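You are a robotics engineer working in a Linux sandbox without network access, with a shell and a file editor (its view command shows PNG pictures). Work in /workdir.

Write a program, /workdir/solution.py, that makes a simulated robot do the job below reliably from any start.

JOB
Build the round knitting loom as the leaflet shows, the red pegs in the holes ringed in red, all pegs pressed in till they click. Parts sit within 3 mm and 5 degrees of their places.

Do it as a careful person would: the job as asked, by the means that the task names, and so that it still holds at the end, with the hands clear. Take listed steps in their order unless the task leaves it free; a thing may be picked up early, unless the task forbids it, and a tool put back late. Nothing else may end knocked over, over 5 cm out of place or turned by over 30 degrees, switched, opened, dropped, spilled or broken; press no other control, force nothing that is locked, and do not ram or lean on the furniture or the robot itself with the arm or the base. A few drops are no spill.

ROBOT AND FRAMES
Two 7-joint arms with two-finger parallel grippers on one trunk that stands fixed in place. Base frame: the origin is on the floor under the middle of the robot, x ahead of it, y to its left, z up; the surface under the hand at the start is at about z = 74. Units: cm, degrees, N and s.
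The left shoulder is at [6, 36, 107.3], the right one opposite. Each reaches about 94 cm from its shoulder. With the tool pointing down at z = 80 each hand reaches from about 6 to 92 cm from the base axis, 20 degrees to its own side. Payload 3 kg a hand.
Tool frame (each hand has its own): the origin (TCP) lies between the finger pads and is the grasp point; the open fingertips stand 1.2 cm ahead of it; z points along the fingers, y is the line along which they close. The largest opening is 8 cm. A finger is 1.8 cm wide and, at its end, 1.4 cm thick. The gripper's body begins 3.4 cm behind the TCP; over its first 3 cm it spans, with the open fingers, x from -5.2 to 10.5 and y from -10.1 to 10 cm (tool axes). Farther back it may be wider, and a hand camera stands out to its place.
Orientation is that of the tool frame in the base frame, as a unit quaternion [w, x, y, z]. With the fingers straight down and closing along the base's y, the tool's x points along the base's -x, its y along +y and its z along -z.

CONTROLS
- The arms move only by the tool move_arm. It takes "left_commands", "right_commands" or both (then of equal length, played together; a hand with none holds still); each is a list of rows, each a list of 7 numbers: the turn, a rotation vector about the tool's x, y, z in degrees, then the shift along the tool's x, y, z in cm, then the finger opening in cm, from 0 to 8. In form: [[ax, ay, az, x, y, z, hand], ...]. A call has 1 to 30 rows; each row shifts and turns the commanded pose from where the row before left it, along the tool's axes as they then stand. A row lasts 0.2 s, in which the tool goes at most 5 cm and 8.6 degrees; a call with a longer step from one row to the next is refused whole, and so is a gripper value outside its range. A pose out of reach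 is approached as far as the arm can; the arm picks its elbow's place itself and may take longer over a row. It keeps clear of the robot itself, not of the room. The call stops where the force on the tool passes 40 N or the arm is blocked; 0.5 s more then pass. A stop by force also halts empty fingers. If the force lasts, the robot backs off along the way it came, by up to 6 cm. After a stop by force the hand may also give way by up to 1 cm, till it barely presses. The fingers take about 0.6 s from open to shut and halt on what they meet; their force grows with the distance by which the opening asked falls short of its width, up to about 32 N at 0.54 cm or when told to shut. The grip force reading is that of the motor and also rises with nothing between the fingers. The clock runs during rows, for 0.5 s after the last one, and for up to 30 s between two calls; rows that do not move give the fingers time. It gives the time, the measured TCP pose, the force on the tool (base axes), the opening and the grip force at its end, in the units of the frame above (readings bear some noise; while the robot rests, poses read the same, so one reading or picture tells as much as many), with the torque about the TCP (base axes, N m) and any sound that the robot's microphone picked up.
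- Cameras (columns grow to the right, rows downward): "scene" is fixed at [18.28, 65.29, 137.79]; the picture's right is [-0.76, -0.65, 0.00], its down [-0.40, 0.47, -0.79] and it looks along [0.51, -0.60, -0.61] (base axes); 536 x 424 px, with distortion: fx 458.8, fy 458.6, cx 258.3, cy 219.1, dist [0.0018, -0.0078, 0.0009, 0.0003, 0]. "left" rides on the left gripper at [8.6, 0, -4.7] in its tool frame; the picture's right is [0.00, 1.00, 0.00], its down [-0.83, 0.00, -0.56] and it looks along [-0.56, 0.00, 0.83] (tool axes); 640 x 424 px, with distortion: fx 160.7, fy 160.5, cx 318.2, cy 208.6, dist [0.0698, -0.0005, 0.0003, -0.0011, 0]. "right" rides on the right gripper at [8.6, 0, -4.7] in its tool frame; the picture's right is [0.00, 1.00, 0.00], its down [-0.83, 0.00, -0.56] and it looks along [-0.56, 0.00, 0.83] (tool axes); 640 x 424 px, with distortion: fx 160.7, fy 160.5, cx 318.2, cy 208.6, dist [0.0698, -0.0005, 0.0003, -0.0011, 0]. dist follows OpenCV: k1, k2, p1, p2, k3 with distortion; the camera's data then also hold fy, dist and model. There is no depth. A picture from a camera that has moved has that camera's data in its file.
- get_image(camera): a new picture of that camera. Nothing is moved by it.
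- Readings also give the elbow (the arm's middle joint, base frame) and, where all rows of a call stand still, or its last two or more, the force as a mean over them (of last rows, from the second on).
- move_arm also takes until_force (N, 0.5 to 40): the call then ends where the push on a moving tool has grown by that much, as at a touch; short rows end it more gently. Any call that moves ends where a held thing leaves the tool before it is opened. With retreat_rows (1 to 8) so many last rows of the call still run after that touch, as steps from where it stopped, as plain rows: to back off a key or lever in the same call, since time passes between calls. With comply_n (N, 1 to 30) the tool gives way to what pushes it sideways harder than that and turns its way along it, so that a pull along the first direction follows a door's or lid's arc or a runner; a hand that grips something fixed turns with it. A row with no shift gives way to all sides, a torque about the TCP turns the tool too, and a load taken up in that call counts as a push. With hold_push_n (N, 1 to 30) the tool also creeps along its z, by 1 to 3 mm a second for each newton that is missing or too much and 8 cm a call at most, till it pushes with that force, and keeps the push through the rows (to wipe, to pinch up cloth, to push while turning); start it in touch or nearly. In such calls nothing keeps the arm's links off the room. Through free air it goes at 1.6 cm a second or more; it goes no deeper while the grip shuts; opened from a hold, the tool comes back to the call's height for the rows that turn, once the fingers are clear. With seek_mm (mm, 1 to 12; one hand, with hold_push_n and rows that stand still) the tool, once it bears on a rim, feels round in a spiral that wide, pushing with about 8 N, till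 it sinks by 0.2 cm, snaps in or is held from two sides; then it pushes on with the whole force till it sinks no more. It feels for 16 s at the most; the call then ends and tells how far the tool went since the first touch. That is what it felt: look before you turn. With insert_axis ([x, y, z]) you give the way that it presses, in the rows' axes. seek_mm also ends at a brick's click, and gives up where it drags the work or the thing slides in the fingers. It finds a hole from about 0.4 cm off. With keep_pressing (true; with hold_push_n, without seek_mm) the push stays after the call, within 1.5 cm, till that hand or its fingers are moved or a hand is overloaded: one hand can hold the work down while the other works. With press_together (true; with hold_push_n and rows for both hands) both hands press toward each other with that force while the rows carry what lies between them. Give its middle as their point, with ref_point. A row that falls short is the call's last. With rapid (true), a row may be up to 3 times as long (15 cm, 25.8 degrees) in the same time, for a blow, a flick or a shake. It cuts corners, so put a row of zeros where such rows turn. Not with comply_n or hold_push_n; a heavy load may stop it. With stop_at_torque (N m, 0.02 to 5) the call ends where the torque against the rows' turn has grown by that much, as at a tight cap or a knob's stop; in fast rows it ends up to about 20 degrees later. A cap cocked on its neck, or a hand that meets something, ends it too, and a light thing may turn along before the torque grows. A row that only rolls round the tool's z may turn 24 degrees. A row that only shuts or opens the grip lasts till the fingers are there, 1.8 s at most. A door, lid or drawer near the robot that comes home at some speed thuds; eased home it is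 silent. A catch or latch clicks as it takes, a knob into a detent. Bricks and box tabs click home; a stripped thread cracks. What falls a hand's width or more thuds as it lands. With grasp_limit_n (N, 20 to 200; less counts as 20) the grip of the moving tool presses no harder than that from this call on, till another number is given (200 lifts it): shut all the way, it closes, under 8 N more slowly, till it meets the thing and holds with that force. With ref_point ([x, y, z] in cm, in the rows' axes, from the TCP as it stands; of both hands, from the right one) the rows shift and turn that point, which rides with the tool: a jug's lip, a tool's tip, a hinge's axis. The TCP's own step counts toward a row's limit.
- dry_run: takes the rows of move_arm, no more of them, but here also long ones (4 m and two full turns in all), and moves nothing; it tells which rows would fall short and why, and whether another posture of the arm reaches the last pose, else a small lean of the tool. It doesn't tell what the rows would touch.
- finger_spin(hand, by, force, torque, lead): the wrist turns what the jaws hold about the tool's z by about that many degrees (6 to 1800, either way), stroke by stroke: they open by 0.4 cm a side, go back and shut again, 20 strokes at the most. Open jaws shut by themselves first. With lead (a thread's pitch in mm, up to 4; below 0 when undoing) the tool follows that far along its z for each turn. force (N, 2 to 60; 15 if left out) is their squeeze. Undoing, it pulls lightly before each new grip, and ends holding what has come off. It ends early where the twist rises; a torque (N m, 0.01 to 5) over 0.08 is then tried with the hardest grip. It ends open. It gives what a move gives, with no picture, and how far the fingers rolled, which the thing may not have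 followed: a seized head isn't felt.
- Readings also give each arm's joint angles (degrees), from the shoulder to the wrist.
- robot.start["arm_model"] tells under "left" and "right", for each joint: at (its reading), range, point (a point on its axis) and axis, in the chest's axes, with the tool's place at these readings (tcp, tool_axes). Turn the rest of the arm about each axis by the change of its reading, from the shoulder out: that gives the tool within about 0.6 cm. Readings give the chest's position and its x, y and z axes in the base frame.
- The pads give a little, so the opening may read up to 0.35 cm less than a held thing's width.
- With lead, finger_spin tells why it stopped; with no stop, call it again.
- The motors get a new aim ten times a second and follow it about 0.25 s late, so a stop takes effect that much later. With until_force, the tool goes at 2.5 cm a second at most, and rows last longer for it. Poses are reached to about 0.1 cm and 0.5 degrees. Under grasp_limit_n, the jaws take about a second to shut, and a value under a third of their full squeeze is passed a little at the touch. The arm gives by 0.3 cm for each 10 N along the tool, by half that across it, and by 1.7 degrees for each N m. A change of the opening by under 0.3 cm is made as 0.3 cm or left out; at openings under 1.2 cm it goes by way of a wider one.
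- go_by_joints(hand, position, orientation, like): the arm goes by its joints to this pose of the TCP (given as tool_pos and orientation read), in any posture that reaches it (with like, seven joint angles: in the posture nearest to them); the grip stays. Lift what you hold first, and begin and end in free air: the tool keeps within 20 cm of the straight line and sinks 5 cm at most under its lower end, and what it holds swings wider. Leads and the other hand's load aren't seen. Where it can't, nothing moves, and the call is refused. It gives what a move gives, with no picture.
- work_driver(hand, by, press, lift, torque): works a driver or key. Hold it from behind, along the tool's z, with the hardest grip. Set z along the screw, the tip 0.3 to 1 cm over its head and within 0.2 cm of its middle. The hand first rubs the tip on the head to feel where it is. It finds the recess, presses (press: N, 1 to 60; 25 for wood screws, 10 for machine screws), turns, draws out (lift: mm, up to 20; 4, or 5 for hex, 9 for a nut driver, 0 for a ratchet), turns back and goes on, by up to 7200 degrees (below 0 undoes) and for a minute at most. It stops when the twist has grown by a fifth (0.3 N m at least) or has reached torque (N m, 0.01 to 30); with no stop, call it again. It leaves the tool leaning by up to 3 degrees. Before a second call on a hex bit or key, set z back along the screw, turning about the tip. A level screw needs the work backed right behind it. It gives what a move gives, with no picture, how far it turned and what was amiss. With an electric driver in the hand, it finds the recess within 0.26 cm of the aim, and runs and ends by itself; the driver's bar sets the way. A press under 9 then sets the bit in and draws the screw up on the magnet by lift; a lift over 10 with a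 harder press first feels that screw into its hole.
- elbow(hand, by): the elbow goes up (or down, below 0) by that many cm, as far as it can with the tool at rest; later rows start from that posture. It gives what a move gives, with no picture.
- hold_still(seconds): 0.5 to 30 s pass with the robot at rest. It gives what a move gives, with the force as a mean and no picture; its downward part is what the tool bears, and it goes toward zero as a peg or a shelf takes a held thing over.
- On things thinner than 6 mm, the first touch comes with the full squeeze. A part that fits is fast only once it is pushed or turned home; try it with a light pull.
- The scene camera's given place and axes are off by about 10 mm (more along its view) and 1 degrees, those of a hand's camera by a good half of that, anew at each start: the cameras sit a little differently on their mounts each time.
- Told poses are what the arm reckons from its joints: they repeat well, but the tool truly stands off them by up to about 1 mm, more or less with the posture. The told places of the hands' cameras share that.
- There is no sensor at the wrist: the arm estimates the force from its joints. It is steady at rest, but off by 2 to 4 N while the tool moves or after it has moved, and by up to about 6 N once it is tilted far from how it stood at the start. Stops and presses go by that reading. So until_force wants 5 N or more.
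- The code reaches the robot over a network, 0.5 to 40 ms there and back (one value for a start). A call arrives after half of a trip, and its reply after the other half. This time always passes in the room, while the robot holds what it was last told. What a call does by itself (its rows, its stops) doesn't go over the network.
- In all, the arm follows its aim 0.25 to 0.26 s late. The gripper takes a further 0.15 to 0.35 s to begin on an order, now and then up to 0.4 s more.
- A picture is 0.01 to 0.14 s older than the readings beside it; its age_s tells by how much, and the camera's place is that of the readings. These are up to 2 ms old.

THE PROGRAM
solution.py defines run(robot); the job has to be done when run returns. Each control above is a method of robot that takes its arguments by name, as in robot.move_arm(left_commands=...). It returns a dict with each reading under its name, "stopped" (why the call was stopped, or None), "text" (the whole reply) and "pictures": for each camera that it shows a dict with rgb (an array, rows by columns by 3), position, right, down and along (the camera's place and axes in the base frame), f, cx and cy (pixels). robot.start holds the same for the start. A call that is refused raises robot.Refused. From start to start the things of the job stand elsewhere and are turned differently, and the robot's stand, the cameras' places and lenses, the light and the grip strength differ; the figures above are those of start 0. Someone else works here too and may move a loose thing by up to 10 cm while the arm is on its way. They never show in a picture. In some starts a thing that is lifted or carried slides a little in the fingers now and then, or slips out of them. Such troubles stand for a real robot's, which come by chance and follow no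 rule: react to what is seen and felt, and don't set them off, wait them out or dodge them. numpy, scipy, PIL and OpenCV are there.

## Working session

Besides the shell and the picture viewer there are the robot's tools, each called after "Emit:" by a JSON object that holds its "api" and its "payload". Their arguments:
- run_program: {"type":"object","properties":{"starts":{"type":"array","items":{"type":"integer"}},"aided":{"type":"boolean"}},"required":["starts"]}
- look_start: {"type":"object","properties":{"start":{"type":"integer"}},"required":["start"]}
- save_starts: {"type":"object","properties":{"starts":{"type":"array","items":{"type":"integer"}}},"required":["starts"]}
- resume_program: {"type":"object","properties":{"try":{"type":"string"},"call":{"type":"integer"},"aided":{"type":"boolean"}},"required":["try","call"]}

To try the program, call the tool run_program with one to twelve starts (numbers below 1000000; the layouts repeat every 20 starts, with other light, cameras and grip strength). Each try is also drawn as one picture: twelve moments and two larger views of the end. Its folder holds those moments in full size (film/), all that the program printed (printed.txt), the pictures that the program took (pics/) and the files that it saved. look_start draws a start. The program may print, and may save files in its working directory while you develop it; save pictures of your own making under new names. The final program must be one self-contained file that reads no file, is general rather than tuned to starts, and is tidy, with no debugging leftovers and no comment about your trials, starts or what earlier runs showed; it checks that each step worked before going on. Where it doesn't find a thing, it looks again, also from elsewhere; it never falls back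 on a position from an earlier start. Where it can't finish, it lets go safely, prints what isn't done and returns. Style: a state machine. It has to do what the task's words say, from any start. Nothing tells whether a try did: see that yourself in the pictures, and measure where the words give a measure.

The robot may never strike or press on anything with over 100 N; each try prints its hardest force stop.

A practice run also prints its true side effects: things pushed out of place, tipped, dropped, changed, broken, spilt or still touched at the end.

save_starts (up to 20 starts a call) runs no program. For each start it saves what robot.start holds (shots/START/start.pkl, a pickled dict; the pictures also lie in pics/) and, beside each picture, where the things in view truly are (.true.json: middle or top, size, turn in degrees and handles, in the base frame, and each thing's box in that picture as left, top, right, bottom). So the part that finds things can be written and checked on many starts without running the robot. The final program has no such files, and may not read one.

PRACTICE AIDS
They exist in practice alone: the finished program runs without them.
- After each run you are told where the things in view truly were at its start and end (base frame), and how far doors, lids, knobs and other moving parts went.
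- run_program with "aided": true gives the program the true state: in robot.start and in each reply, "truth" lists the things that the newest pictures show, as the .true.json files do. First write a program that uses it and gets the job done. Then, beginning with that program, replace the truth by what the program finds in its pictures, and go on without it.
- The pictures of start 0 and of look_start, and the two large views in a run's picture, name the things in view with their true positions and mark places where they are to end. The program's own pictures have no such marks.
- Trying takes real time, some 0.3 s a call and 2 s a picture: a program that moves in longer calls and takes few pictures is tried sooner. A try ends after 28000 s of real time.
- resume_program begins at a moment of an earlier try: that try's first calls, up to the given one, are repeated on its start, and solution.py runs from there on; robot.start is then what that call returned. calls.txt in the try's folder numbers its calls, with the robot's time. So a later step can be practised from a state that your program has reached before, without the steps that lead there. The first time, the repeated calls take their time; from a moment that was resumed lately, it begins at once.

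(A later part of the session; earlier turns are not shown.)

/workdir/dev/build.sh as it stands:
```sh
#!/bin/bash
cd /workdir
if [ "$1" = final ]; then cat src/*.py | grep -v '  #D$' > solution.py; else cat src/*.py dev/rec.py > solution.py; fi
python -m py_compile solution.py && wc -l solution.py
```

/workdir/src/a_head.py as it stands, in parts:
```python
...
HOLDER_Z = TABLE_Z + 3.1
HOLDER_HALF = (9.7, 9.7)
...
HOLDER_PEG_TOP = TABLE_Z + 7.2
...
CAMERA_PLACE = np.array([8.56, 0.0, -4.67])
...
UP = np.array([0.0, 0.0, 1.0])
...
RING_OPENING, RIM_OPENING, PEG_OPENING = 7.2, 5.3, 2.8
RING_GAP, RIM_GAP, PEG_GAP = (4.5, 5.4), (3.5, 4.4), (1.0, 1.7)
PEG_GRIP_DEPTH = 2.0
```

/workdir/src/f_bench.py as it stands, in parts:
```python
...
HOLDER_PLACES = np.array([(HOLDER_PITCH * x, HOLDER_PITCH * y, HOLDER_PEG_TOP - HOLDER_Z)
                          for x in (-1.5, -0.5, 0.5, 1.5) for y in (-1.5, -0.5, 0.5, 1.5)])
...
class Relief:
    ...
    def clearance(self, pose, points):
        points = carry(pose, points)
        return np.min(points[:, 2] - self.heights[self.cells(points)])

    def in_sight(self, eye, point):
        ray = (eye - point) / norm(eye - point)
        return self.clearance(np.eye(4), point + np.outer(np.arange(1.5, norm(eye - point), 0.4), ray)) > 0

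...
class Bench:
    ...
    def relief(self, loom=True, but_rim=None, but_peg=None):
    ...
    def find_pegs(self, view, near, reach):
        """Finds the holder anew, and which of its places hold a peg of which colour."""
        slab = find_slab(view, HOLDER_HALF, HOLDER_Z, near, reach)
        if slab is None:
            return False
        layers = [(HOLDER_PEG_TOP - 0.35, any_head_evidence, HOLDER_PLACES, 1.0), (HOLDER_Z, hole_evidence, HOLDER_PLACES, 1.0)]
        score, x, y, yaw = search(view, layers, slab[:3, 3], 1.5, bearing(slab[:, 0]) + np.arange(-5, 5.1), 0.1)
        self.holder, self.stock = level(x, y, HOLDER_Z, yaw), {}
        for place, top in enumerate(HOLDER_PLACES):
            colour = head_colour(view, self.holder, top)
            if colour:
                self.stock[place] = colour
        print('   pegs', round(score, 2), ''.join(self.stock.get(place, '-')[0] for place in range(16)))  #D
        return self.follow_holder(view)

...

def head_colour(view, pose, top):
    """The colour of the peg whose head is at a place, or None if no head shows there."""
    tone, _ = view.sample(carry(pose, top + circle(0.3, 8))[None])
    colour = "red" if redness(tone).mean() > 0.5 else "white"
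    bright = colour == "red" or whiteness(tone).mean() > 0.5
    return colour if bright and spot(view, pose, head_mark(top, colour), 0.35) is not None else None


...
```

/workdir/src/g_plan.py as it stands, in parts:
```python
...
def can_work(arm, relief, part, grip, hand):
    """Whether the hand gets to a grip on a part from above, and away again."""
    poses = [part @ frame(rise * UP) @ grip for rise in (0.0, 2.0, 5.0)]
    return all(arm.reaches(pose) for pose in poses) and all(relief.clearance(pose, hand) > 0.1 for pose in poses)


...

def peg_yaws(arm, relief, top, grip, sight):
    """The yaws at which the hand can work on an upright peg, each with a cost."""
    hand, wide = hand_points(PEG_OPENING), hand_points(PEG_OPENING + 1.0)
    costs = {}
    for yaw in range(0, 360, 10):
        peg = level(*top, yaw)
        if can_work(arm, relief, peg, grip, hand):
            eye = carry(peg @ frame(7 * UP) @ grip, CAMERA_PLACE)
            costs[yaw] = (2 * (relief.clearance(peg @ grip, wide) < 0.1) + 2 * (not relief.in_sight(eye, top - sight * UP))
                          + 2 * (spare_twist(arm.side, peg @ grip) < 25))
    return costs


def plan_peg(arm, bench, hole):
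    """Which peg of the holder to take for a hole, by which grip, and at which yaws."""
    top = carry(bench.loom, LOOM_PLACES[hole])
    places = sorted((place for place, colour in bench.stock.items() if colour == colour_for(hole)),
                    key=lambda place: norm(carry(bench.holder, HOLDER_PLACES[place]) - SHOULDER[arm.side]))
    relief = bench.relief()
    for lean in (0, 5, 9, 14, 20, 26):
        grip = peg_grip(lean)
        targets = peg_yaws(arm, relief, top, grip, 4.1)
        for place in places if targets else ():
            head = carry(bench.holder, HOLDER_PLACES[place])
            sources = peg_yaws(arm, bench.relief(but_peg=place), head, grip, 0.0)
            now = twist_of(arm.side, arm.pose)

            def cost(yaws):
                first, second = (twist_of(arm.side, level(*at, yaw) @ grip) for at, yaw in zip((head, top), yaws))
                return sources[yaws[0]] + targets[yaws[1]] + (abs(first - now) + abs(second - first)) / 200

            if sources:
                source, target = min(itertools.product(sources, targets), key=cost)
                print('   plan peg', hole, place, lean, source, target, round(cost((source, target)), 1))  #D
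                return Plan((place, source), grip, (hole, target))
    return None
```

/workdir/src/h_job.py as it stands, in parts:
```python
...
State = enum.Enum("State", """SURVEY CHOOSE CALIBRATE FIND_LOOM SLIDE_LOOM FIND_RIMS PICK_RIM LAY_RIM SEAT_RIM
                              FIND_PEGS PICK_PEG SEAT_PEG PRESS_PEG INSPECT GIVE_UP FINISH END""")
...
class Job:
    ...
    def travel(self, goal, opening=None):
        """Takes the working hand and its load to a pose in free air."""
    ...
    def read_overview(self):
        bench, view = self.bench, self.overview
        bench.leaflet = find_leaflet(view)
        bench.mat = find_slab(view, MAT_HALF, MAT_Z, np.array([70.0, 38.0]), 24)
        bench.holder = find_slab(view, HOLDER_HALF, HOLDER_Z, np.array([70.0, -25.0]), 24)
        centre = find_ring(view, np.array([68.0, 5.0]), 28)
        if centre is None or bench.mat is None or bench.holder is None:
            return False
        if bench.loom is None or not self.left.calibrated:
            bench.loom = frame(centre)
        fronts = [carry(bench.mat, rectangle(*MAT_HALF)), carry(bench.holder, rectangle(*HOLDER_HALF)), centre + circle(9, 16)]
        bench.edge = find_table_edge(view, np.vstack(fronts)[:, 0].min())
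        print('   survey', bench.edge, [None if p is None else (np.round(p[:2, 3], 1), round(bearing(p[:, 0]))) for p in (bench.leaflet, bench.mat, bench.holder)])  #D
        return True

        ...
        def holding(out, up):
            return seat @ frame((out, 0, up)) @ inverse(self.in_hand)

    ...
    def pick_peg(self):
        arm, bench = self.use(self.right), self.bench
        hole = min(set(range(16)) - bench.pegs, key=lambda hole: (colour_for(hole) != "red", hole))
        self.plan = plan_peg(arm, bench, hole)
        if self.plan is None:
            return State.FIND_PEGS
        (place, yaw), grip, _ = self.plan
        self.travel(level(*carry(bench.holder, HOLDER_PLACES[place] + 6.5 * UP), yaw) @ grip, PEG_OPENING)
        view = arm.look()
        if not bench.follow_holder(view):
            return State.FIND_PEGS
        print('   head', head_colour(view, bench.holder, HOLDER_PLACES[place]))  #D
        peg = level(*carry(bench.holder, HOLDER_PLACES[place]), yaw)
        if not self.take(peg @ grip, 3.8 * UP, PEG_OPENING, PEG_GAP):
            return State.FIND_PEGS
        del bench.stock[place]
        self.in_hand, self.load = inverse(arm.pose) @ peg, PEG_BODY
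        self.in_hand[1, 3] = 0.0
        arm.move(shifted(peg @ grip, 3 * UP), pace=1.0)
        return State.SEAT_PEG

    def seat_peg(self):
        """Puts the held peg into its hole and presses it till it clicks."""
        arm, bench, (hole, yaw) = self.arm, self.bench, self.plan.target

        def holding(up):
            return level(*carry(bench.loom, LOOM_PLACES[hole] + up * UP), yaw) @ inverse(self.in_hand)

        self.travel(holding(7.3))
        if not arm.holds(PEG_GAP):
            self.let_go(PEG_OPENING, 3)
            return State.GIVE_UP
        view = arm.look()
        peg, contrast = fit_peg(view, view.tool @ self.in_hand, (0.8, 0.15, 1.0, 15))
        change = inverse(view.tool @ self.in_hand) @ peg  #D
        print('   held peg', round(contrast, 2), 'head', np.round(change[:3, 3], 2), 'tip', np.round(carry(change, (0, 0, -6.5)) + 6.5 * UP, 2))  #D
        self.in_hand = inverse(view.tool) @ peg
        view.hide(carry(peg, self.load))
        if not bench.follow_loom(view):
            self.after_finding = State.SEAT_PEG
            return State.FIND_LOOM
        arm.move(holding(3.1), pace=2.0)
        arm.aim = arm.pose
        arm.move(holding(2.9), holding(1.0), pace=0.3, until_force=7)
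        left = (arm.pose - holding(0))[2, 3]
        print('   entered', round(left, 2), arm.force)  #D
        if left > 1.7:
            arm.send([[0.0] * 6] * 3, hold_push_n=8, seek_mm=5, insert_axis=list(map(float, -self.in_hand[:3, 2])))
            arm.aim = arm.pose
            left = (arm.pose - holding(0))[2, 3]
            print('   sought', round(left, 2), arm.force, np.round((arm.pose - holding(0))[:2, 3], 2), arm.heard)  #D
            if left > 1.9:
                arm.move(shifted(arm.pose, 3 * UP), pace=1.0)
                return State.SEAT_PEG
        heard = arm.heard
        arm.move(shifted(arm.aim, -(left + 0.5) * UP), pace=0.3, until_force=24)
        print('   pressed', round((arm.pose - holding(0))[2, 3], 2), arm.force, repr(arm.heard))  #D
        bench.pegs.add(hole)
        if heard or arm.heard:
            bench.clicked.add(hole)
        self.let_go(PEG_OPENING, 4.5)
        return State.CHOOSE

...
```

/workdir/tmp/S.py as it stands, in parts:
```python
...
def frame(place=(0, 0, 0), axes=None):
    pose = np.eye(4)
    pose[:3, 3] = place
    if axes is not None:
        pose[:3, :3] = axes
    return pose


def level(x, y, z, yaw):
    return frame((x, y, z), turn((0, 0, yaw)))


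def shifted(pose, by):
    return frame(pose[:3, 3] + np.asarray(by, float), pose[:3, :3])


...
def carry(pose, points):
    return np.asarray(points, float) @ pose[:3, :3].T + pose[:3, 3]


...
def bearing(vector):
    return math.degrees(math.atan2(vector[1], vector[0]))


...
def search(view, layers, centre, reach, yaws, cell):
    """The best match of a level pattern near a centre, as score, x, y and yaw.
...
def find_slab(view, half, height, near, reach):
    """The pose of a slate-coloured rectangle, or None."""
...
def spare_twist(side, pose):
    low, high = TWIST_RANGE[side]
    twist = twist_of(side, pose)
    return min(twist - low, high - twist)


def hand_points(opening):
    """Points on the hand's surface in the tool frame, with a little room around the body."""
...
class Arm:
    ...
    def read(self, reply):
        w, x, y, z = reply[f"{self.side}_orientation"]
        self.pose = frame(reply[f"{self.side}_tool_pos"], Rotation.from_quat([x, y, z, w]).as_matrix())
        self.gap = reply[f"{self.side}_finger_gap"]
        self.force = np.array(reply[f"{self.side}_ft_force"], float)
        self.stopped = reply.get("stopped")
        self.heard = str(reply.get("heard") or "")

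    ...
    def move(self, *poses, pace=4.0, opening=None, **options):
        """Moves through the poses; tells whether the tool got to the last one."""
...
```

```bash
cd /workdir && python - <<'E'
s=open('src/g_plan.py').read()
i=s.index('def peg_yaws'); j=s.index('def plan_peg')
s=s[:i]+'''def peg_yaws(arm, relief, top, grip, carrying):
    """The yaws at which the hand can work on an upright peg, each with a cost.

    A peg that is to be taken should be in sight; one that is carried should have no other behind its tip.
    """
    hand, wide = hand_points(PEG_OPENING), hand_points(PEG_OPENING + 1.0)
    costs = {}
    for yaw in range(0, 360, 10):
        peg = level(*top, yaw)
        if can_work(arm, relief, peg, grip, hand):
            raised = peg @ frame(PEG_HOVER * UP)
            eye = carry(raised @ grip, CAMERA_PLACE)
            if carrying:
                rays = carry(raised, [(0, y, -depth) for y in (-0.9, -0.4, 0.4, 0.9) for depth in (4.5, 5.5, 6.5, 7.3)]) - eye
                hidden = 3 * np.mean([not relief.in_sight(eye, eye + ray * (top[2] - 4.0 - eye[2]) / ray[2]) for ray in rays]) ** 0.5
            else:
                hidden = 2 * (not relief.in_sight(eye, top))
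            costs[yaw] = hidden + (relief.clearance(peg @ grip, wide) < 0.1) + (spare_twist(arm.side, peg @ grip) < 25)
    return costs


'''+s[j:]
s=s.replace("peg_yaws(arm, relief, top, grip, 4.1)","peg_yaws(arm, relief, top, grip, True)").replace("head, grip, 0.0)","head, grip, False)")
open('src/g_plan.py','w').write(s)
s=open('src/a_head.py').read()
s=s.replace("PEG_GRIP_DEPTH = 2.0\n","PEG_GRIP_DEPTH = 2.0\nPEG_HOVER = 7.5\n")
open('src/a_head.py','w').write(s)
s=open('src/h_job.py').read()
s=s.replace("self.travel(holding(7.3))","self.travel(holding(PEG_HOVER))").replace("HOLDER_PLACES[place] + 6.5 * UP","HOLDER_PLACES[place] + PEG_HOVER * UP")
s=s.replace("holding(1.0), pace=0.3, until_force=7)","holding(1.0), pace=0.3, until_force=10)")
s=s.replace('''        heard = arm.heard
        arm.move(shifted(arm.aim, -(left + 0.5) * UP), pace=0.3, until_force=24)
        print('   pressed', round((arm.pose - holding(0))[2, 3], 2), arm.force, repr(arm.heard))  #D
        bench.pegs.add(hole)
        if heard or arm.heard:
            bench.clicked.add(hole)
''','''        home = shifted(arm.aim, -left * UP)
        for beyond in (0.6, 1.5):
            if not arm.heard:
                arm.move(shifted(home, -beyond * UP), pace=0.3, until_force=24)
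                print('   pressed', round((arm.pose - holding(0))[2, 3], 2), arm.force, repr(arm.heard))  #D
        if arm.heard:
            bench.clicked.add(hole)
        elif (arm.pose - home)[2, 3] > 0.5:
            arm.move(shifted(arm.pose, 3 * UP), pace=1.0)
            return State.SEAT_PEG
        bench.pegs.add(hole)
''')
s=s.replace("bench.holder = find_slab(view, HOLDER_HALF, HOLDER_Z, np.array([70.0, -25.0]), 24)","bench.holder = find_holder(view, np.array([70.0, -25.0]), 24)")
open('src/h_job.py','w').write(s)
s=open('src/f_bench.py').read()
i=s.index("        slab = find_slab(view, HOLDER_HALF"); j=s.index("        for place, top in enumerate(HOLDER_PLACES):\n            colour")
s=s[:i]+'''        holder = find_holder(view, near, reach)
        if holder is None:
            return False
        self.holder, self.stock = holder, {}
'''+s[j:]
s=s.replace("print('   pegs', round(score, 2), ","print('   pegs', ")
s=s.replace('''def head_colour(''','''def find_holder(view, near, reach):
    """The pose of the peg holder, by its outline and then by its pegs and empty holes, or None."""
    slab = find_slab(view, HOLDER_HALF, HOLDER_Z, near, reach)
    if slab is None:
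        return None
    layers = [(HOLDER_PEG_TOP - 0.35, any_head_evidence, HOLDER_PLACES, 1.0), (HOLDER_Z, hole_evidence, HOLDER_PLACES, 1.0)]
    score, x, y, yaw = search(view, layers, slab[:3, 3], 2.0, bearing(slab[:, 0]) + np.arange(-8, 8.1), 0.1)
    print('   holder', round(score, 2))  #D
    return level(x, y, HOLDER_Z, yaw)


def head_colour(''')
open('src/f_bench.py','w').write(s)
E
dev/build.sh
```

```text
1472 solution.py
```

Emit:
{"api": "run_program", "payload": {"starts": [43,47,49,57,58,44], "aided": true}}

```text
start 43: the program ran to its end; ended at 559 s after 334 calls; force stops 0; side effects: none; picture: runs/011_start43/film.png
truly, at the start (base frame, cm): loom base ring middle [77.9, 2.4, 75.4], turned -12.0 degrees; quarter rim middle [65.7, 33.4, 76.0], turned -96.0 degrees; quarter rim middle [72.7, 32.7, 76.0], turned -96.0 degrees; quarter rim middle [79.7, 32.0, 76.0], turned -96.0 degrees; quarter rim middle [87.8, 33.7, 76.0], turned -90.0 degrees; loom peg middle [70.3, -15.8, 77.9], turned -89.0 degrees; loom peg middle [75.1, -15.7, 77.9], turned -89.0 degrees; loom peg middle [79.9, -15.6, 77.9], turned -89.0 degrees; loom peg middle [84.7, -15.5, 77.9], turned -89.0 degrees; loom peg middle [84.8, -20.3, 77.9], turned -89.0 degrees; loom peg middle [70.4, -20.6, 77.9], turned -89.0 degrees; loom peg middle [75.2, -20.5, 77.9], turned -89.0 degrees; loom peg middle [80.0, -20.4, 77.9], turned -89.0 degrees; loom peg middle [80.1, -25.2, 77.9], turned -89.0 degrees; loom peg middle [84.9, -25.1, 77.9], turned -89.0 degrees; loom peg middle [70.5, -25.4, 77.9], turned -89.0 degrees
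truly, at the end (base frame, cm): loom base ring middle [63.8, 3.5, 75.4], turned -12.0 degrees; quarter rim middle [65.5, 10.8, 76.5], turned -13.0 degrees; quarter rim middle [71.2, 1.8, 76.5], turned -102.0 degrees; quarter rim middle [62.2, -3.9, 76.5], turned 168.0 degrees; quarter rim middle [56.5, 5.1, 76.5], turned 77.0 degrees; loom peg middle [69.7, -2.7, 78.2], turned -79.0 degrees; loom peg middle [60.8, 11.4, 78.2], turned -68.0 degrees; loom peg middle [55.9, 0.4, 78.2], turned 50.0 degrees; loom peg middle [66.9, -4.4, 78.2], turned 81.0 degrees; loom peg middle [57.7, -2.4, 78.2], turned -68.0 degrees; loom peg middle [71.8, 6.5, 78.2], turned -69.0 degrees; loom peg middle [64.0, 11.9, 78.2], turned -58.0 degrees; loom peg middle [55.3, 3.6, 78.2], turned -90.0 degrees; loom peg middle [58.0, 9.6, 78.2], turned -63.0 degrees; loom peg middle [63.7, -5.1, 78.2], turned -69.0 degrees; loom peg middle [72.3, 3.3, 78.2], turned -69.0 degrees
 334 Done: the loom is built.

start 47: the program ran to its end; ended at 547 s after 333 calls; force stops 0; side effects: none; picture: runs/011_start47/film.png
truly, at the start (base frame, cm): loom base ring middle [75.5, 6.6, 75.4], turned -116.0 degrees; quarter rim middle [62.0, 34.8, 76.0], turned -94.0 degrees; quarter rim middle [69.0, 34.4, 76.0], turned -94.0 degrees; quarter rim middle [75.9, 33.9, 76.0], turned -94.0 degrees; quarter rim middle [92.1, 37.2, 75.4], turned 37.0 degrees; loom peg middle [70.1, -16.6, 77.9], turned -96.0 degrees; loom peg middle [74.9, -17.1, 77.9], turned -96.0 degrees; loom peg middle [79.6, -17.5, 77.9], turned -96.0 degrees; loom peg middle [84.4, -18.0, 77.9], turned -96.0 degrees; loom peg middle [83.9, -22.8, 77.9], turned -96.0 degrees; loom peg middle [69.6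, -21.4, 77.9], turned -96.0 degrees; loom peg middle [74.4, -21.8, 77.9], turned -96.0 degrees; loom peg middle [79.2, -22.3, 77.9], turned -96.0 degrees; loom peg middle [78.7, -27.1, 77.9], turned -96.0 degrees; loom peg middle [83.5, -27.6, 77.9], turned -96.0 degrees; loom peg middle [69.1, -26.1, 77.9], turned -96.0 degrees
truly, at the end (base frame, cm): loom base ring middle [64.2, 3.0, 75.4], turned -116.0 degrees; quarter rim middle [71.0, -0.3, 76.5], turned -116.0 degrees; quarter rim middle [67.4, 9.8, 76.5], turned -26.0 degrees; quarter rim middle [60.9, -3.9, 76.5], turned 154.0 degrees; quarter rim middle [57.4, 6.2, 76.5], turned 64.0 degrees; loom peg middle [71.5, 7.3, 78.2], turned -78.0 degrees; loom peg middle [55.8, 1.8, 78.2], turned -76.0 degrees; loom peg middle [65.4, -5.5, 78.2], turned -86.0 degrees; loom peg middle [72.4, 0.8, 78.2], turned -166.0 degrees; loom peg middle [68.5, -4.4, 78.1], turned -75.0 degrees; loom peg middle [63.0, 11.4, 78.2], turned -56.0 degrees; loom peg middle [56.0, 5.1, 78.2], turned -45.0 degrees; loom peg middle [62.1, -5.3, 78.2], turned -144.0 degrees; loom peg middle [56.9, -1.4, 78.2], turned -66.0 degrees; loom peg middle [71.0, -2.2, 78.2], turned -46.0 degrees; loom peg middle [66.3, 11.2, 78.2], turned -45.0 degrees
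 333 Done: the loom is built.

start 49: the program ran to its end; ended at 569 s after 334 calls; force stops 0; side effects: none; picture: runs/011_start49/film.png
truly, at the start (base frame, cm): loom base ring middle [76.4, 11.1, 75.4], turned -86.0 degrees; quarter rim middle [62.8, 33.3, 76.0], turned -94.0 degrees; quarter rim middle [72.4, 40.0, 76.0], turned -94.0 degrees; quarter rim middle [79.4, 39.5, 76.0], turned -94.0 degrees; quarter rim middle [89.9, 42.2, 76.0], turned 84.0 degrees; loom peg middle [68.6, -13.8, 77.9], turned -83.0 degrees; loom peg middle [73.4, -13.2, 77.9], turned -83.0 degrees; loom peg middle [78.2, -12.6, 77.9], turned -83.0 degrees; loom peg middle [82.9, -12.0, 77.9], turned -83.0 degrees; loom peg middle [83.5, -16.8, 77.9], turned -83.0 degrees; loom peg middle [69.2, -18.6, 77.9], turned -83.0 degrees; loom peg middle [74.0, -18.0, 77.9], turned -83.0 degrees; loom peg middle [78.8, -17.4, 77.9], turned -83.0 degrees; loom peg middle [79.4, -22.1, 77.9], turned -83.0 degrees; loom peg middle [84.1, -21.5, 77.9], turned -83.0 degrees; loom peg middle [69.8, -23.3, 77.9], turned -83.0 degrees
truly, at the end (base frame, cm): loom base ring middle [63.3, 3.2, 75.4], turned -87.0 degrees; quarter rim middle [70.8, 3.7, 76.5], turned -86.0 degrees; quarter rim middle [63.7, -4.3, 76.5], turned -177.0 degrees; quarter rim middle [62.8, 10.8, 76.5], turned 3.0 degrees; quarter rim middle [55.7, 2.8, 76.5], turned 93.0 degrees; loom peg middle [67.5, 10.6, 78.2], turned -64.0 degrees; loom peg middle [56.5, -1.9, 78.2], turned -64.0 degrees; loom peg middle [68.4, -3.6, 78.2], turned -83.0 degrees; loom peg middle [70.0, 8.4, 78.2], turned -143.0 degrees; loom peg middle [70.6, -1.1, 78.2], turned -74.0 degrees; loom peg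 middle [58.1, 10.0, 78.2], turned -34.0 degrees; loom peg middle [55.0, 1.1, 78.2], turned -64.0 degrees; loom peg middle [65.4, -5.0, 78.2], turned -103.0 degrees; loom peg middle [59.0, -4.1, 78.2], turned -65.0 degrees; loom peg middle [71.5, 5.4, 78.2], turned -49.0 degrees; loom peg middle [61.1, 11.4, 78.2], turned -55.0 degrees
 334 Done: the loom is built.

start 57: the program ran to its end; ended at 158 s after 105 calls; force stops 0; side effects: none; picture: runs/011_start57/film.png
truly, at the start (base frame, cm): loom base ring middle [67.7, 4.4, 75.4], turned 90.0 degrees; quarter rim middle [58.3, 41.3, 76.0], turned -97.0 degrees; quarter rim middle [67.0, 31.5, 76.0], turned -90.0 degrees; quarter rim middle [76.5, 34.3, 76.0], turned -99.0 degrees; quarter rim middle [85.5, 36.0, 75.8], turned -90.0 degrees; loom peg middle [64.3, -15.4, 77.9], turned -87.0 degrees; loom peg middle [69.1, -15.1, 77.9], turned -87.0 degrees; loom peg middle [73.9, -14.8, 77.9], turned -87.0 degrees; loom peg middle [78.7, -14.5, 77.9], turned -87.0 degrees; loom peg middle [79.0, -19.3, 77.9], turned -87.0 degrees; loom peg middle [64.6, -20.2, 77.9], turned -87.0 degrees; loom peg middle [69.4, -19.9, 77.9], turned -87.0 degrees; loom peg middle [74.2, -19.6, 77.9], turned -87.0 degrees; loom peg middle [74.5, -24.4, 77.9], turned -87.0 degrees; loom peg middle [79.2, -24.1, 77.9], turned -87.0 degrees; loom peg middle [64.9, -25.0, 77.9], turned -87.0 degrees
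truly, at the end (base frame, cm): loom base ring middle [61.9, 5.7, 75.4], turned 89.0 degrees; quarter rim middle [69.5, 5.6, 76.5], turned -91.0 degrees; quarter rim middle [62.0, 13.3, 76.5], turned -1.0 degrees; quarter rim middle [61.8, -1.8, 76.5], turned 179.0 degrees; quarter rim middle [85.5, 36.0, 75.8], turned -90.0 degrees; loom peg middle [64.3, -15.4, 77.9], turned -87.0 degrees; loom peg middle [69.1, -15.1, 77.9], turned -87.0 degrees; loom peg middle [73.9, -14.8, 77.9], turned -87.0 degrees; loom peg middle [78.7, -14.5, 77.9], turned -87.0 degrees; loom peg middle [79.0, -19.3, 77.9], turned -87.0 degrees; loom peg middle [64.6, -20.2, 77.9], turned -87.0 degrees; loom peg middle [69.4, -19.9, 77.9], turned -87.0 degrees; loom peg middle [74.2, -19.6, 77.9], turned -87.0 degrees; loom peg middle [74.5, -24.4, 77.9], turned -87.0 degrees; loom peg middle [79.2, -24.1, 77.9], turned -87.0 degrees; loom peg middle [64.9, -25.0, 77.9], turned -87.0 degrees
 105 Not done: 1 rims are not seated, 16 pegs are not seated

start 58: the program ran to its end; ended at 547 s after 332 calls; force stops 0; side effects: none; picture: runs/011_start58/film.png
truly, at the start (base frame, cm): loom base ring middle [64.8, 11.4, 75.4], turned -142.0 degrees; quarter rim middle [58.6, 41.2, 76.0], turned -97.0 degrees; quarter rim middle [65.6, 40.4, 76.0], turned -97.0 degrees; quarter rim middle [72.5, 39.6, 76.0], turned -97.0 degrees; quarter rim middle [87.7, 43.3, 75.3], turned -82.0 degrees; loom peg middle [64.0, -10.7, 77.9], turned -86.0 degrees; loom peg middle [68.8, -10.4, 77.9], turned -86.0 degrees; loom peg middle [73.6, -10.1, 77.9], turned -86.0 degrees; loom peg middle [78.3, -9.8, 77.9], turned -86.0 degrees; loom peg middle [78.6, -14.6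, 77.9], turned -86.0 degrees; loom peg middle [64.3, -15.4, 77.9], turned -86.0 degrees; loom peg middle [69.1, -15.1, 77.9], turned -86.0 degrees; loom peg middle [73.8, -14.9, 77.9], turned -86.0 degrees; loom peg middle [74.1, -19.6, 77.9], turned -86.0 degrees; loom peg middle [78.9, -19.3, 77.9], turned -86.0 degrees; loom peg middle [64.6, -20.2, 77.9], turned -86.0 degrees
truly, at the end (base frame, cm): loom base ring middle [60.3, 8.2, 75.4], turned -143.0 degrees; quarter rim middle [64.9, 2.1, 76.5], turned -143.0 degrees; quarter rim middle [66.4, 12.7, 76.5], turned -53.0 degrees; quarter rim middle [55.8, 14.2, 76.5], turned 36.0 degrees; quarter rim middle [54.3, 3.7, 76.5], turned 127.0 degrees; loom peg middle [68.8, 8.6, 78.2], turned -77.0 degrees; loom peg middle [52.3, 11.0, 78.2], turned -97.0 degrees; loom peg middle [57.5, 0.2, 78.2], turned -47.0 degrees; loom peg middle [68.4, 5.3, 78.2], turned -73.0 degrees; loom peg middle [60.8, -0.3, 78.2], turned -67.0 degrees; loom peg middle [63.2, 16.2, 78.2], turned -16.0 degrees; loom peg middle [54.0, 13.9, 78.1], turned -46.0 degrees; loom peg middle [54.6, 1.9, 78.2], turned -46.0 degrees; loom peg middle [51.8, 7.7, 78.2], turned -56.0 degrees; loom peg middle [66.7, 2.5, 78.2], turned -78.0 degrees; loom peg middle [66.0, 14.5, 78.2], turned -46.0 degrees
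 332 Done: the loom is built.

start 44: the program ran to its end; ended at 518 s after 309 calls; force stops 0; side effects: none; picture: runs/011_start44/film.png
truly, at the start (base frame, cm): loom base ring middle [54.6, 13.0, 75.4], turned -9.0 degrees; quarter rim middle [52.7, 43.9, 76.0], turned 89.0 degrees; quarter rim middle [62.0, 41.5, 76.0], turned -90.0 degrees; quarter rim middle [69.0, 41.5, 76.0], turned -90.0 degrees; quarter rim middle [81.3, 49.5, 75.8], turned 35.0 degrees; loom peg middle [59.4, -9.2, 77.9], turned -82.0 degrees; loom peg middle [64.2, -8.5, 77.9], turned -82.0 degrees; loom peg middle [68.9, -7.9, 77.9], turned -82.0 degrees; loom peg middle [73.7, -7.2, 77.9], turned -82.0 degrees; loom peg middle [74.3, -12.0, 77.9], turned -82.0 degrees; loom peg middle [60.1, -13.9, 77.9], turned -82.0 degrees; loom peg middle [64.8, -13.3, 77.9], turned -82.0 degrees; loom peg middle [69.6, -12.6, 77.9], turned -82.0 degrees; loom peg middle [70.2, -17.4, 77.9], turned -82.0 degrees; loom peg middle [75.0, -16.8, 77.9], turned -82.0 degrees; loom peg middle [60.7, -18.7, 77.9], turned -82.0 degrees
truly, at the end (base frame, cm): loom base ring middle [54.6, 13.1, 75.4], turned -9.0 degrees; quarter rim middle [62.1, 12.0, 76.5], turned -99.0 degrees; quarter rim middle [55.8, 20.6, 76.5], turned -9.0 degrees; quarter rim middle [53.4, 5.7, 76.5], turned 171.0 degrees; quarter rim middle [47.1, 14.3, 76.5], turned 81.0 degrees; loom peg middle [60.8, 7.4, 78.2], turned -73.0 degrees; loom peg middle [51.0, 20.8, 78.1], turned -43.0 degrees; loom peg middle [46.9, 9.6, 78.2], turned -62.0 degrees; loom peg middle [58.2, 5.4, 78.1], turned -91.0 degrees; loom peg middle [48.8, 6.9, 78.1], turned -52.0 degrees; loom peg middle [62.3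, 16.7, 78.2], turned -62.0 degrees; loom peg middle [54.3, 21.6, 78.2], turned -22.0 degrees; loom peg middle [46.1, 12.8, 78.2], turned -22.0 degrees; loom peg middle [48.3, 18.9, 78.2], turned -43.0 degrees; loom peg middle [54.9, 4.6, 78.2], turned -36.0 degrees; loom peg middle [63.1, 13.5, 78.2], turned -63.0 degrees
 309 Done: the loom is built.
```

```bash
cd /workdir; ls; wc -l src/*; cat dev/build.sh; cat dev/rec.py; cat tmp/tr.sh
```

```text
__pycache__
dev
pics
runs
shots
solution.py
src
start0
tmp
   54 src/a_head.py
  102 src/b_geom.py
   66 src/c_view.py
  116 src/d1_marks.py
  154 src/d2_things.py
   39 src/d3_pegs.py
  122 src/e_arm.py
  188 src/f_bench.py
  176 src/g_plan.py
  409 src/h_job.py
 1426 total
#!/bin/bash
cd /workdir
if [ "$1" = final ]; then cat src/*.py | grep -v '  #D$' > solution.py; else cat src/*.py dev/rec.py > solution.py; fi
python -m py_compile solution.py && wc -l solution.py


# ---- development recorder (not part of the final program)
import pickle, zlib, traceback
class Rec:
    def __init__(s, robot):
        s._r = robot; s.Refused = robot.Refused; s.start = robot.start; s.log = [('start', {}, robot.start)]
    def __getattr__(s, name):
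        f = getattr(s._r, name)
        def call(**kw):
            r = f(**kw)
            s.log.append((name, kw, r))
            return r
        return call
_run = run
def run(robot):
    rec = Rec(robot)
    import builtins, io
    buf = io.StringIO(); old = builtins.print
    def myprint(*a, **k): old('%4d' % (len(rec.log) - 1), *a, file=buf)
    globals()['print'] = myprint
    try:
        _run(rec)
    except Exception:
        old(traceback.format_exc()[-900:]); myprint(traceback.format_exc())
    finally:
        open('trace.txt', 'w').write(buf.getvalue()); old(buf.getvalue().splitlines()[-1])
        out = []
        for n, kw, r in rec.log:
            r = dict(r)
            if r.get('pictures'):
                r['pictures'] = {c: dict(p, rgb=cv2.imencode('.png', np.ascontiguousarray(p['rgb']))[1]) for c, p in r['pictures'].items()}
            out.append((n, kw, r))
        pickle.dump(out, open('rec.pkl', 'wb'))
_Job = Job
class Job(_Job):
    def __init__(s, robot):
        super().__init__(robot); global JOB; JOB = s
_look = Arm.look
def _logged_look(arm):
    v = _look(arm)
    b = JOB.bench
    import copy
    arm.robot.log[-1][2]['state'] = dict(mount=arm.mount.copy(), tone=arm.table_tone, bench=copy.deepcopy(vars(b)), in_hand=JOB.in_hand, load=JOB.load is not None, plan=None if JOB.plan is None else tuple(JOB.plan))
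    return v
Arm.look = _logged_look
#!/bin/bash
# usage: tr.sh run from to [pattern to drop]
awk -v a=${2:-0} -v b=${3:-9999} '$1>=a && $1<=b' /workdir/runs/$1/trace.txt | grep -vE "${4:-CHOOSE| rim [0-9]+ }" | sed 's/  */ /g; s/(left hand): //; s/(right hand): //; s/the force on the tool changed by as much as was as/force/' | cut -c1-150
```

```bash
cd /workdir; cat src/a_head.py src/b_geom.py src/c_view.py src/d1_marks.py
```

```text
"""Builds the round knitting loom: base ring, four quarter rims, red pegs, white pegs.

Units are cm, degrees and N. Poses are 4x4 matrices in the robot's base frame.
"""
import collections
import enum
import itertools
import math

import cv2
import numpy as np
from scipy.optimize import least_squares
from scipy.spatial.transform import Rotation

# The table and what stands on it.
TABLE_Z = 74.0
MAT_Z = TABLE_Z + 1.2
MAT_HALF = (14.5, 9.5)
HOLDER_Z = TABLE_Z + 3.1
HOLDER_HALF = (9.7, 9.7)
HOLDER_PITCH = 4.8
HOLDER_PEG_TOP = TABLE_Z + 7.2
LEAFLET_HALF_WIDTH = 21.0
LEAFLET_LEAN = 25.0

# The kit.
RING_Z = TABLE_Z + 1.7
RING_RADII = (6.0, 10.8)
RIM_RADII = (6.6, 10.4)
RIM_HEIGHT = 1.6
RIM_HALF_ANGLE = 44.3
HOLE_CIRCLE = 8.5
HOLE_ANGLES = -33.75 + 22.5 * np.arange(16)
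PEG_LENGTH = 6.5
SEATED_PEG_TOP = TABLE_Z + 7.4

# The robot.
SHOULDER = {"left": np.array([6.0, 36.0, 107.3]), "right": np.array([6.0, -36.0, 107.3])}
TWIST_RANGE = {"left": (-209.0, 119.0), "right": (-119.0, 209.0)}
ARM_LENGTH = 71.9
FLAT_REACH = 78.6
WRIST_ALONG, WRIST_ASIDE = 20.7, 8.8
CAMERA_PLACE = np.array([8.56, 0.0, -4.67])
CAMERA_TILT = 34.2
UP = np.array([0.0, 0.0, 1.0])
POINT_DOWN = np.diag([-1.0, 1.0, -1.0])

# Grips: finger openings, and the gaps that the fingers show when they hold a part.
RING_OPENING, RIM_OPENING, PEG_OPENING = 7.2, 5.3, 2.8
RING_GAP, RIM_GAP, PEG_GAP = (4.5, 5.4), (3.5, 4.4), (1.0, 1.7)
PEG_GRIP_DEPTH = 2.0
PEG_HOVER = 7.5


# ---------------------------------------------------------------- geometry

def turn(vector):
    """Rotation matrix of a rotation vector in degrees."""
    return Rotation.from_rotvec(np.array(vector, float), degrees=True).as_matrix()


def turn_vector(matrix):
    return Rotation.from_matrix(matrix[:3, :3]).as_rotvec(degrees=True)


def frame(place=(0, 0, 0), axes=None):
    pose = np.eye(4)
    pose[:3, 3] = place
    if axes is not None:
        pose[:3, :3] = axes
    return pose


def level(x, y, z, yaw):
    return frame((x, y, z), turn((0, 0, yaw)))


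def shifted(pose, by):
    return frame(pose[:3, 3] + np.asarray(by, float), pose[:3, :3])


def nudged(pose, step):
    """The pose moved by (x, y, z, turn about x, y, z) in its own axes."""
    return pose @ frame(step[:3], turn(step[3:]))


def inverse(pose):
    return frame(-pose[:3, :3].T @ pose[:3, 3], pose[:3, :3].T)


def carry(pose, points):
    return np.asarray(points, float) @ pose[:3, :3].T + pose[:3, 3]


def polar(radius, angle, z=0.0):
    radius, angle, z = np.broadcast_arrays(radius, np.radians(angle), z)
    return np.stack([radius * np.cos(angle), radius * np.sin(angle), z], -1).astype(float)


def bearing(vector):
    return math.degrees(math.atan2(vector[1], vector[0]))


def wrap(angle, period=360.0):
    return (angle + period / 2) % period - period / 2


def norm(vector):
    return np.linalg.norm(vector, axis=-1)


def swing(start, end):
    """The shortest rotation vector that takes one unit vector to another."""
    axis = np.cross(start, end)
    return axis / max(norm(axis), 1e-9) * math.degrees(math.atan2(norm(axis), np.dot(start, end)))


def tool_axes(yaw, lean=0.0):
    """Fingers down, turned by yaw; a positive lean lifts the camera's side."""
    return turn((0, 0, yaw)) @ POINT_DOWN @ turn((0, lean, 0))


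def tilt_and_yaw(pose):
    tilt = swing(-UP, pose[:3, 2])
    return tilt, bearing(turn(-tilt) @ -pose[:3, 0])




def square_grid(half, cell):
    steps = cell * np.arange(-round(half / cell), round(half / cell) + 1)
    x, y = np.meshgrid(steps, steps)
    return np.dstack([x, y, np.zeros_like(x)])


def circle(radius, count, z=0.0):
    return polar(radius, np.arange(count) * 360 / count, z)


def rectangle(half_x, half_y, spacing=0.5):
    """Points along the outline of a rectangle."""
    corners = np.array([(-half_x, -half_y, 0), (half_x, -half_y, 0), (half_x, half_y, 0), (-half_x, half_y, 0)])
    return np.vstack([np.linspace(a, b, math.ceil(norm(b - a) / spacing), endpoint=False)
                      for a, b in zip(corners, np.roll(corners, -1, 0))])


def sheet(xs, ys, spacing, z=0.0):
    """Points all over a level rectangle that spans the two ranges."""
    x, y = np.meshgrid(*(np.linspace(a, b, math.ceil((b - a) / spacing) + 1) for a, b in (xs, ys)))
    return np.column_stack([x.ravel(), y.ravel(), np.full(x.size, z)])


def sector(radii, half_angle, spacing, z=0.0):
    """Points all over a part of a flat ring."""
    points = sheet(radii, np.radians((-half_angle, half_angle)) * radii[1], spacing)
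    return polar(points[:, 0], np.degrees(points[:, 1] / radii[1]), z)


# ---------------------------------------------------------------- pictures

class View:
    """A picture from a hand camera, with the tool pose at which it was taken.

    Its colours are kept as tones: ln(R/G), ln(G/B) and ln(G), less those of the table.
    """

    def __init__(self, picture, tool_place, gap, mount, table_tone=0.0):
        light = np.log(picture["rgb"][..., :3].astype(np.float32) + 4)
        red, green, blue = np.moveaxis(light, -1, 0)
        self.tone = np.dstack([red - green, green - blue, green]) - np.float32(table_tone)
        self.lens = np.array([picture["f"], picture.get("fy", picture["f"])], float)
        self.middle = np.array([picture["cx"], picture["cy"]], float)
        self.dist = np.array(picture.get("dist", np.zeros(5)), float)
        axes = Rotation.from_matrix(np.array([picture["right"], picture["down"], picture["along"]]).T).as_matrix()
        self.seat = frame(CAMERA_PLACE, turn((0, -CAMERA_TILT, 0)) @ turn((0, 0, 90)))
        self.tool = frame(tool_place, axes @ self.seat[:3, :3].T)
        self.remount(mount)
        self.clear = np.ones(self.tone.shape[:2], np.uint8)
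        for outline in hand_outlines(gap):
            cv2.fillPoly(self.clear, [self.project(carry(self.tool, outline)).astype(np.int32)], 0)
        self.clear = cv2.erode(self.clear, np.ones((5, 5) if np.any(mount) else (21, 21), np.uint8))

    def remount(self, mount):
        self.camera = nudged(self.tool @ self.seat, mount)
        self.eye = self.camera[:3, 3]

    def project(self, points):
        local = (np.asarray(points, float) - self.eye) @ self.camera[:3, :3]
        flat = local[..., :2] / np.maximum(local[..., 2:], 0.2 * norm(local)[..., None])
        x, y = flat[..., 0], flat[..., 1]
        k1, k2, p1, p2, k3 = self.dist
        r2 = x * x + y * y
        gain = 1 + r2 * (k1 + r2 * (k2 + r2 * k3))
        bent = np.stack([x * gain + 2 * p1 * x * y + p2 * (r2 + 2 * x * x),
                         y * gain + p1 * (r2 + 2 * y * y) + 2 * p2 * x * y], -1)
        ahead = local[..., 2:] > 0.2 * norm(local)[..., None]
        return np.where(ahead, self.lens * bent + self.middle, 5000.0 * np.sign(flat + 1e-9))

    def hide(self, points):
        """Leaves out the part of the picture that a cloud of points covers."""
        for pixel in self.project(points).astype(int):
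            cv2.circle(self.clear, tuple(map(int, pixel)), 6, 0, -1)

    def sample(self, points):
        """The tones at a table of points, and which of the points the camera sees."""
        pixels = self.project(points).astype(np.float32)
        tone = cv2.remap(self.tone, pixels, None, cv2.INTER_LINEAR, borderMode=cv2.BORDER_REPLICATE)
        return tone, cv2.remap(self.clear, pixels, None, cv2.INTER_NEAREST) > 0

    def patch(self, pose, half, cell):
        """The picture laid onto the xy plane of a pose: rows go with y, columns with x."""
        return self.sample(carry(pose, square_grid(half, cell)))


def hand_outlines(gap):
    """What the hand hides from its own camera, as outlines in the tool frame."""
    across = np.linspace(-10, 10, 21)
    yield [(3.0, y, -3.7) for y in across] + [(3.0, y, -7.0) for y in across[::-1]]
    for sign in (-1, 1):
        yield [(x, sign * (gap / 2 + y), z) for x, y, z in
               [(0.9, 0, 1.1), (0.9, 0.9, 1.1), (1.0, 1.8, -1.2), (1.1, 2.7, -3.8), (1.1, 0.6, -3.8),
                (-1.0, 0.6, -3.8), (-0.9, 0, -0.8), (-0.9, 0, 1.1)]]


# ---------------------------------------------------------------- finding and measuring

def ramp(value, zero, one):
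    return np.clip((value - zero) / (one - zero), 0, 1)


def redness(tone, cell=None):
    return ramp(tone[..., 0], 0.2, 0.4)


def walnut(tone, cell=None):
    return ramp(tone[..., 0], 0.02, 0.1) * ramp(tone[..., 2], -0.05, -0.3) * ramp(tone[..., 1], -0.3, -0.2)


def slate(tone, cell=None):
    return ramp(tone[..., 0], -0.1, -0.18) * ramp(tone[..., 1], -0.1, -0.22) * ramp(tone[..., 2], 0.45, 0.15)


def whiteness(tone, cell=None):
    return ramp(tone[..., 1], -0.12, -0.24) * ramp(tone[..., 2], -0.15, 0.15)


def hole_shade(tone):
    return -np.exp(tone[..., 0] + tone[..., 2])


def white_shade(tone):
    return np.exp(tone[..., 2] - tone[..., 1])


def red_shade(tone):
    return 0.5 + np.exp(tone[..., 2]) * np.maximum(np.expm1(tone[..., 0]), 0)


def disc_match(shade, radius, cell):
    """How much each place looks like the middle of a disc that stands out, from -1 to 1."""
    disc = ramp(norm(square_grid(1.55 * radius, cell)), radius + 0.1, radius - 0.1).astype(np.float32)
    shade = cv2.copyMakeBorder(shade.astype(np.float32), *[len(disc) // 2] * 4, cv2.BORDER_REPLICATE)
    mean = cv2.blur(shade, disc.shape)
    spread = np.sqrt(np.maximum(cv2.blur(shade * shade, disc.shape) - mean * mean, 0))
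    match = cv2.filter2D(shade, -1, (disc - disc.mean()) / (disc.std() * disc.size))
    inner = slice(len(disc) // 2, -(len(disc) // 2))
    return (match / np.hypot(spread, 0.04 * np.abs(mean) + 1e-3))[inner, inner]


def search(view, layers, centre, reach, yaws, cell):
    """The best match of a level pattern near a centre, as score, x, y and yaw.

    A layer of the pattern is a height, a measure of evidence, points and their total weight.
    """
    extent = max(norm(points[:, :2]).max() for _, _, points, _ in layers) + cell
    size = round(extent / cell)
    maps = {}
    for height, evidence, _, _ in layers:
        if (height, evidence) not in maps:
            tone, seen = view.patch(frame((*centre[:2], height)), (round(reach / cell) + size) * cell, cell)
            maps[height, evidence] = np.float32(evidence(tone, cell) * seen)
    best = (-np.inf, 0.0, 0.0, 0.0)
    for yaw in yaws:
        kernels = {key: np.zeros((2 * size + 1,) * 2, np.float32) for key in maps}
        for height, evidence, points, weight in layers:
            cells = np.round(points @ turn((0, 0, -yaw)) / cell).astype(int) + size
            np.add.at(kernels[height, evidence], (cells[:, 1], cells[:, 0]), weight / len(points))
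        total = sum(cv2.matchTemplate(maps[key], kernels[key], cv2.TM_CCORR) for key in maps)
        _, score, _, place = cv2.minMaxLoc(total)
        best = max(best, (score, *(centre[:2] + cell * (np.array(place) - len(total) // 2)), yaw))
    return best


Mark = collections.namedtuple("Mark", "place radius shade")


def spot(view, pose, mark, slack):
    """The pixel at which a round mark shows near its expected place, or None."""
    cell = mark.radius / 9
    at = pose @ frame(mark.place)
    tone, seen = view.patch(at, slack + 1.55 * mark.radius, cell)
    match = disc_match(mark.shade(tone), mark.radius, cell)
    away = norm(square_grid(slack + 1.55 * mark.radius, cell))
    seen = cv2.erode(np.uint8(seen), np.ones((19, 19), np.uint8)) > 0
    row, column = np.unravel_index(np.where(seen & (away <= slack), match, -1).argmax(), match.shape)
    near = match[row - 1:row + 2, column - 1:column + 2]
    if near.shape != (3, 3) or not seen[row, column] or not 0.55 < near[1, 1] == near.max():
        return None
    fine = [(a - c) / (2 * (a - 2 * b + c) - 1e-9) for a, b, c in (near[1], near[:, 1])]
    return view.project(carry(at, (*(cell * (np.array([column, row]) + fine - len(match) // 2)), 0.0)))


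def spot_all(view, pose, marks, slack):
    """The places and the pixels of those marks that show."""
    found = [(mark.place, spot(view, pose, mark, slack)) for mark in marks]
    found = [(*place, *pixel) for place, pixel in found if pixel is not None]
    return np.hsplit(np.reshape(found, (-1, 5)), [3])


def fit(view, start, marks, leeway, slacks):
    """Moves a pose until its marks meet the picture; gives the pose and how many marks agree.

    leeway tells how far the pose is expected to be off along and about each of its axes.
    """
    leeway, step, agreeing = np.array(leeway, float), np.zeros(6), 0
    for slack in slacks:
        places, pixels = spot_all(view, nudged(start, step * leeway), marks, slack)
        if len(places) < 2:
            return start, 0

        def misses(step):
            return view.project(carry(nudged(start, step * leeway), places)) - pixels

        for loss, scale in (("soft_l1", 3.0), ("cauchy", 2.0)):
            step = least_squares(lambda step: np.r_[misses(step).ravel() / 0.3, step], step,
                                 loss=loss, f_scale=scale).x
        agreeing = int(np.sum(norm(misses(step)) < 1.2))
    return nudged(start, step * leeway), agreeing
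```

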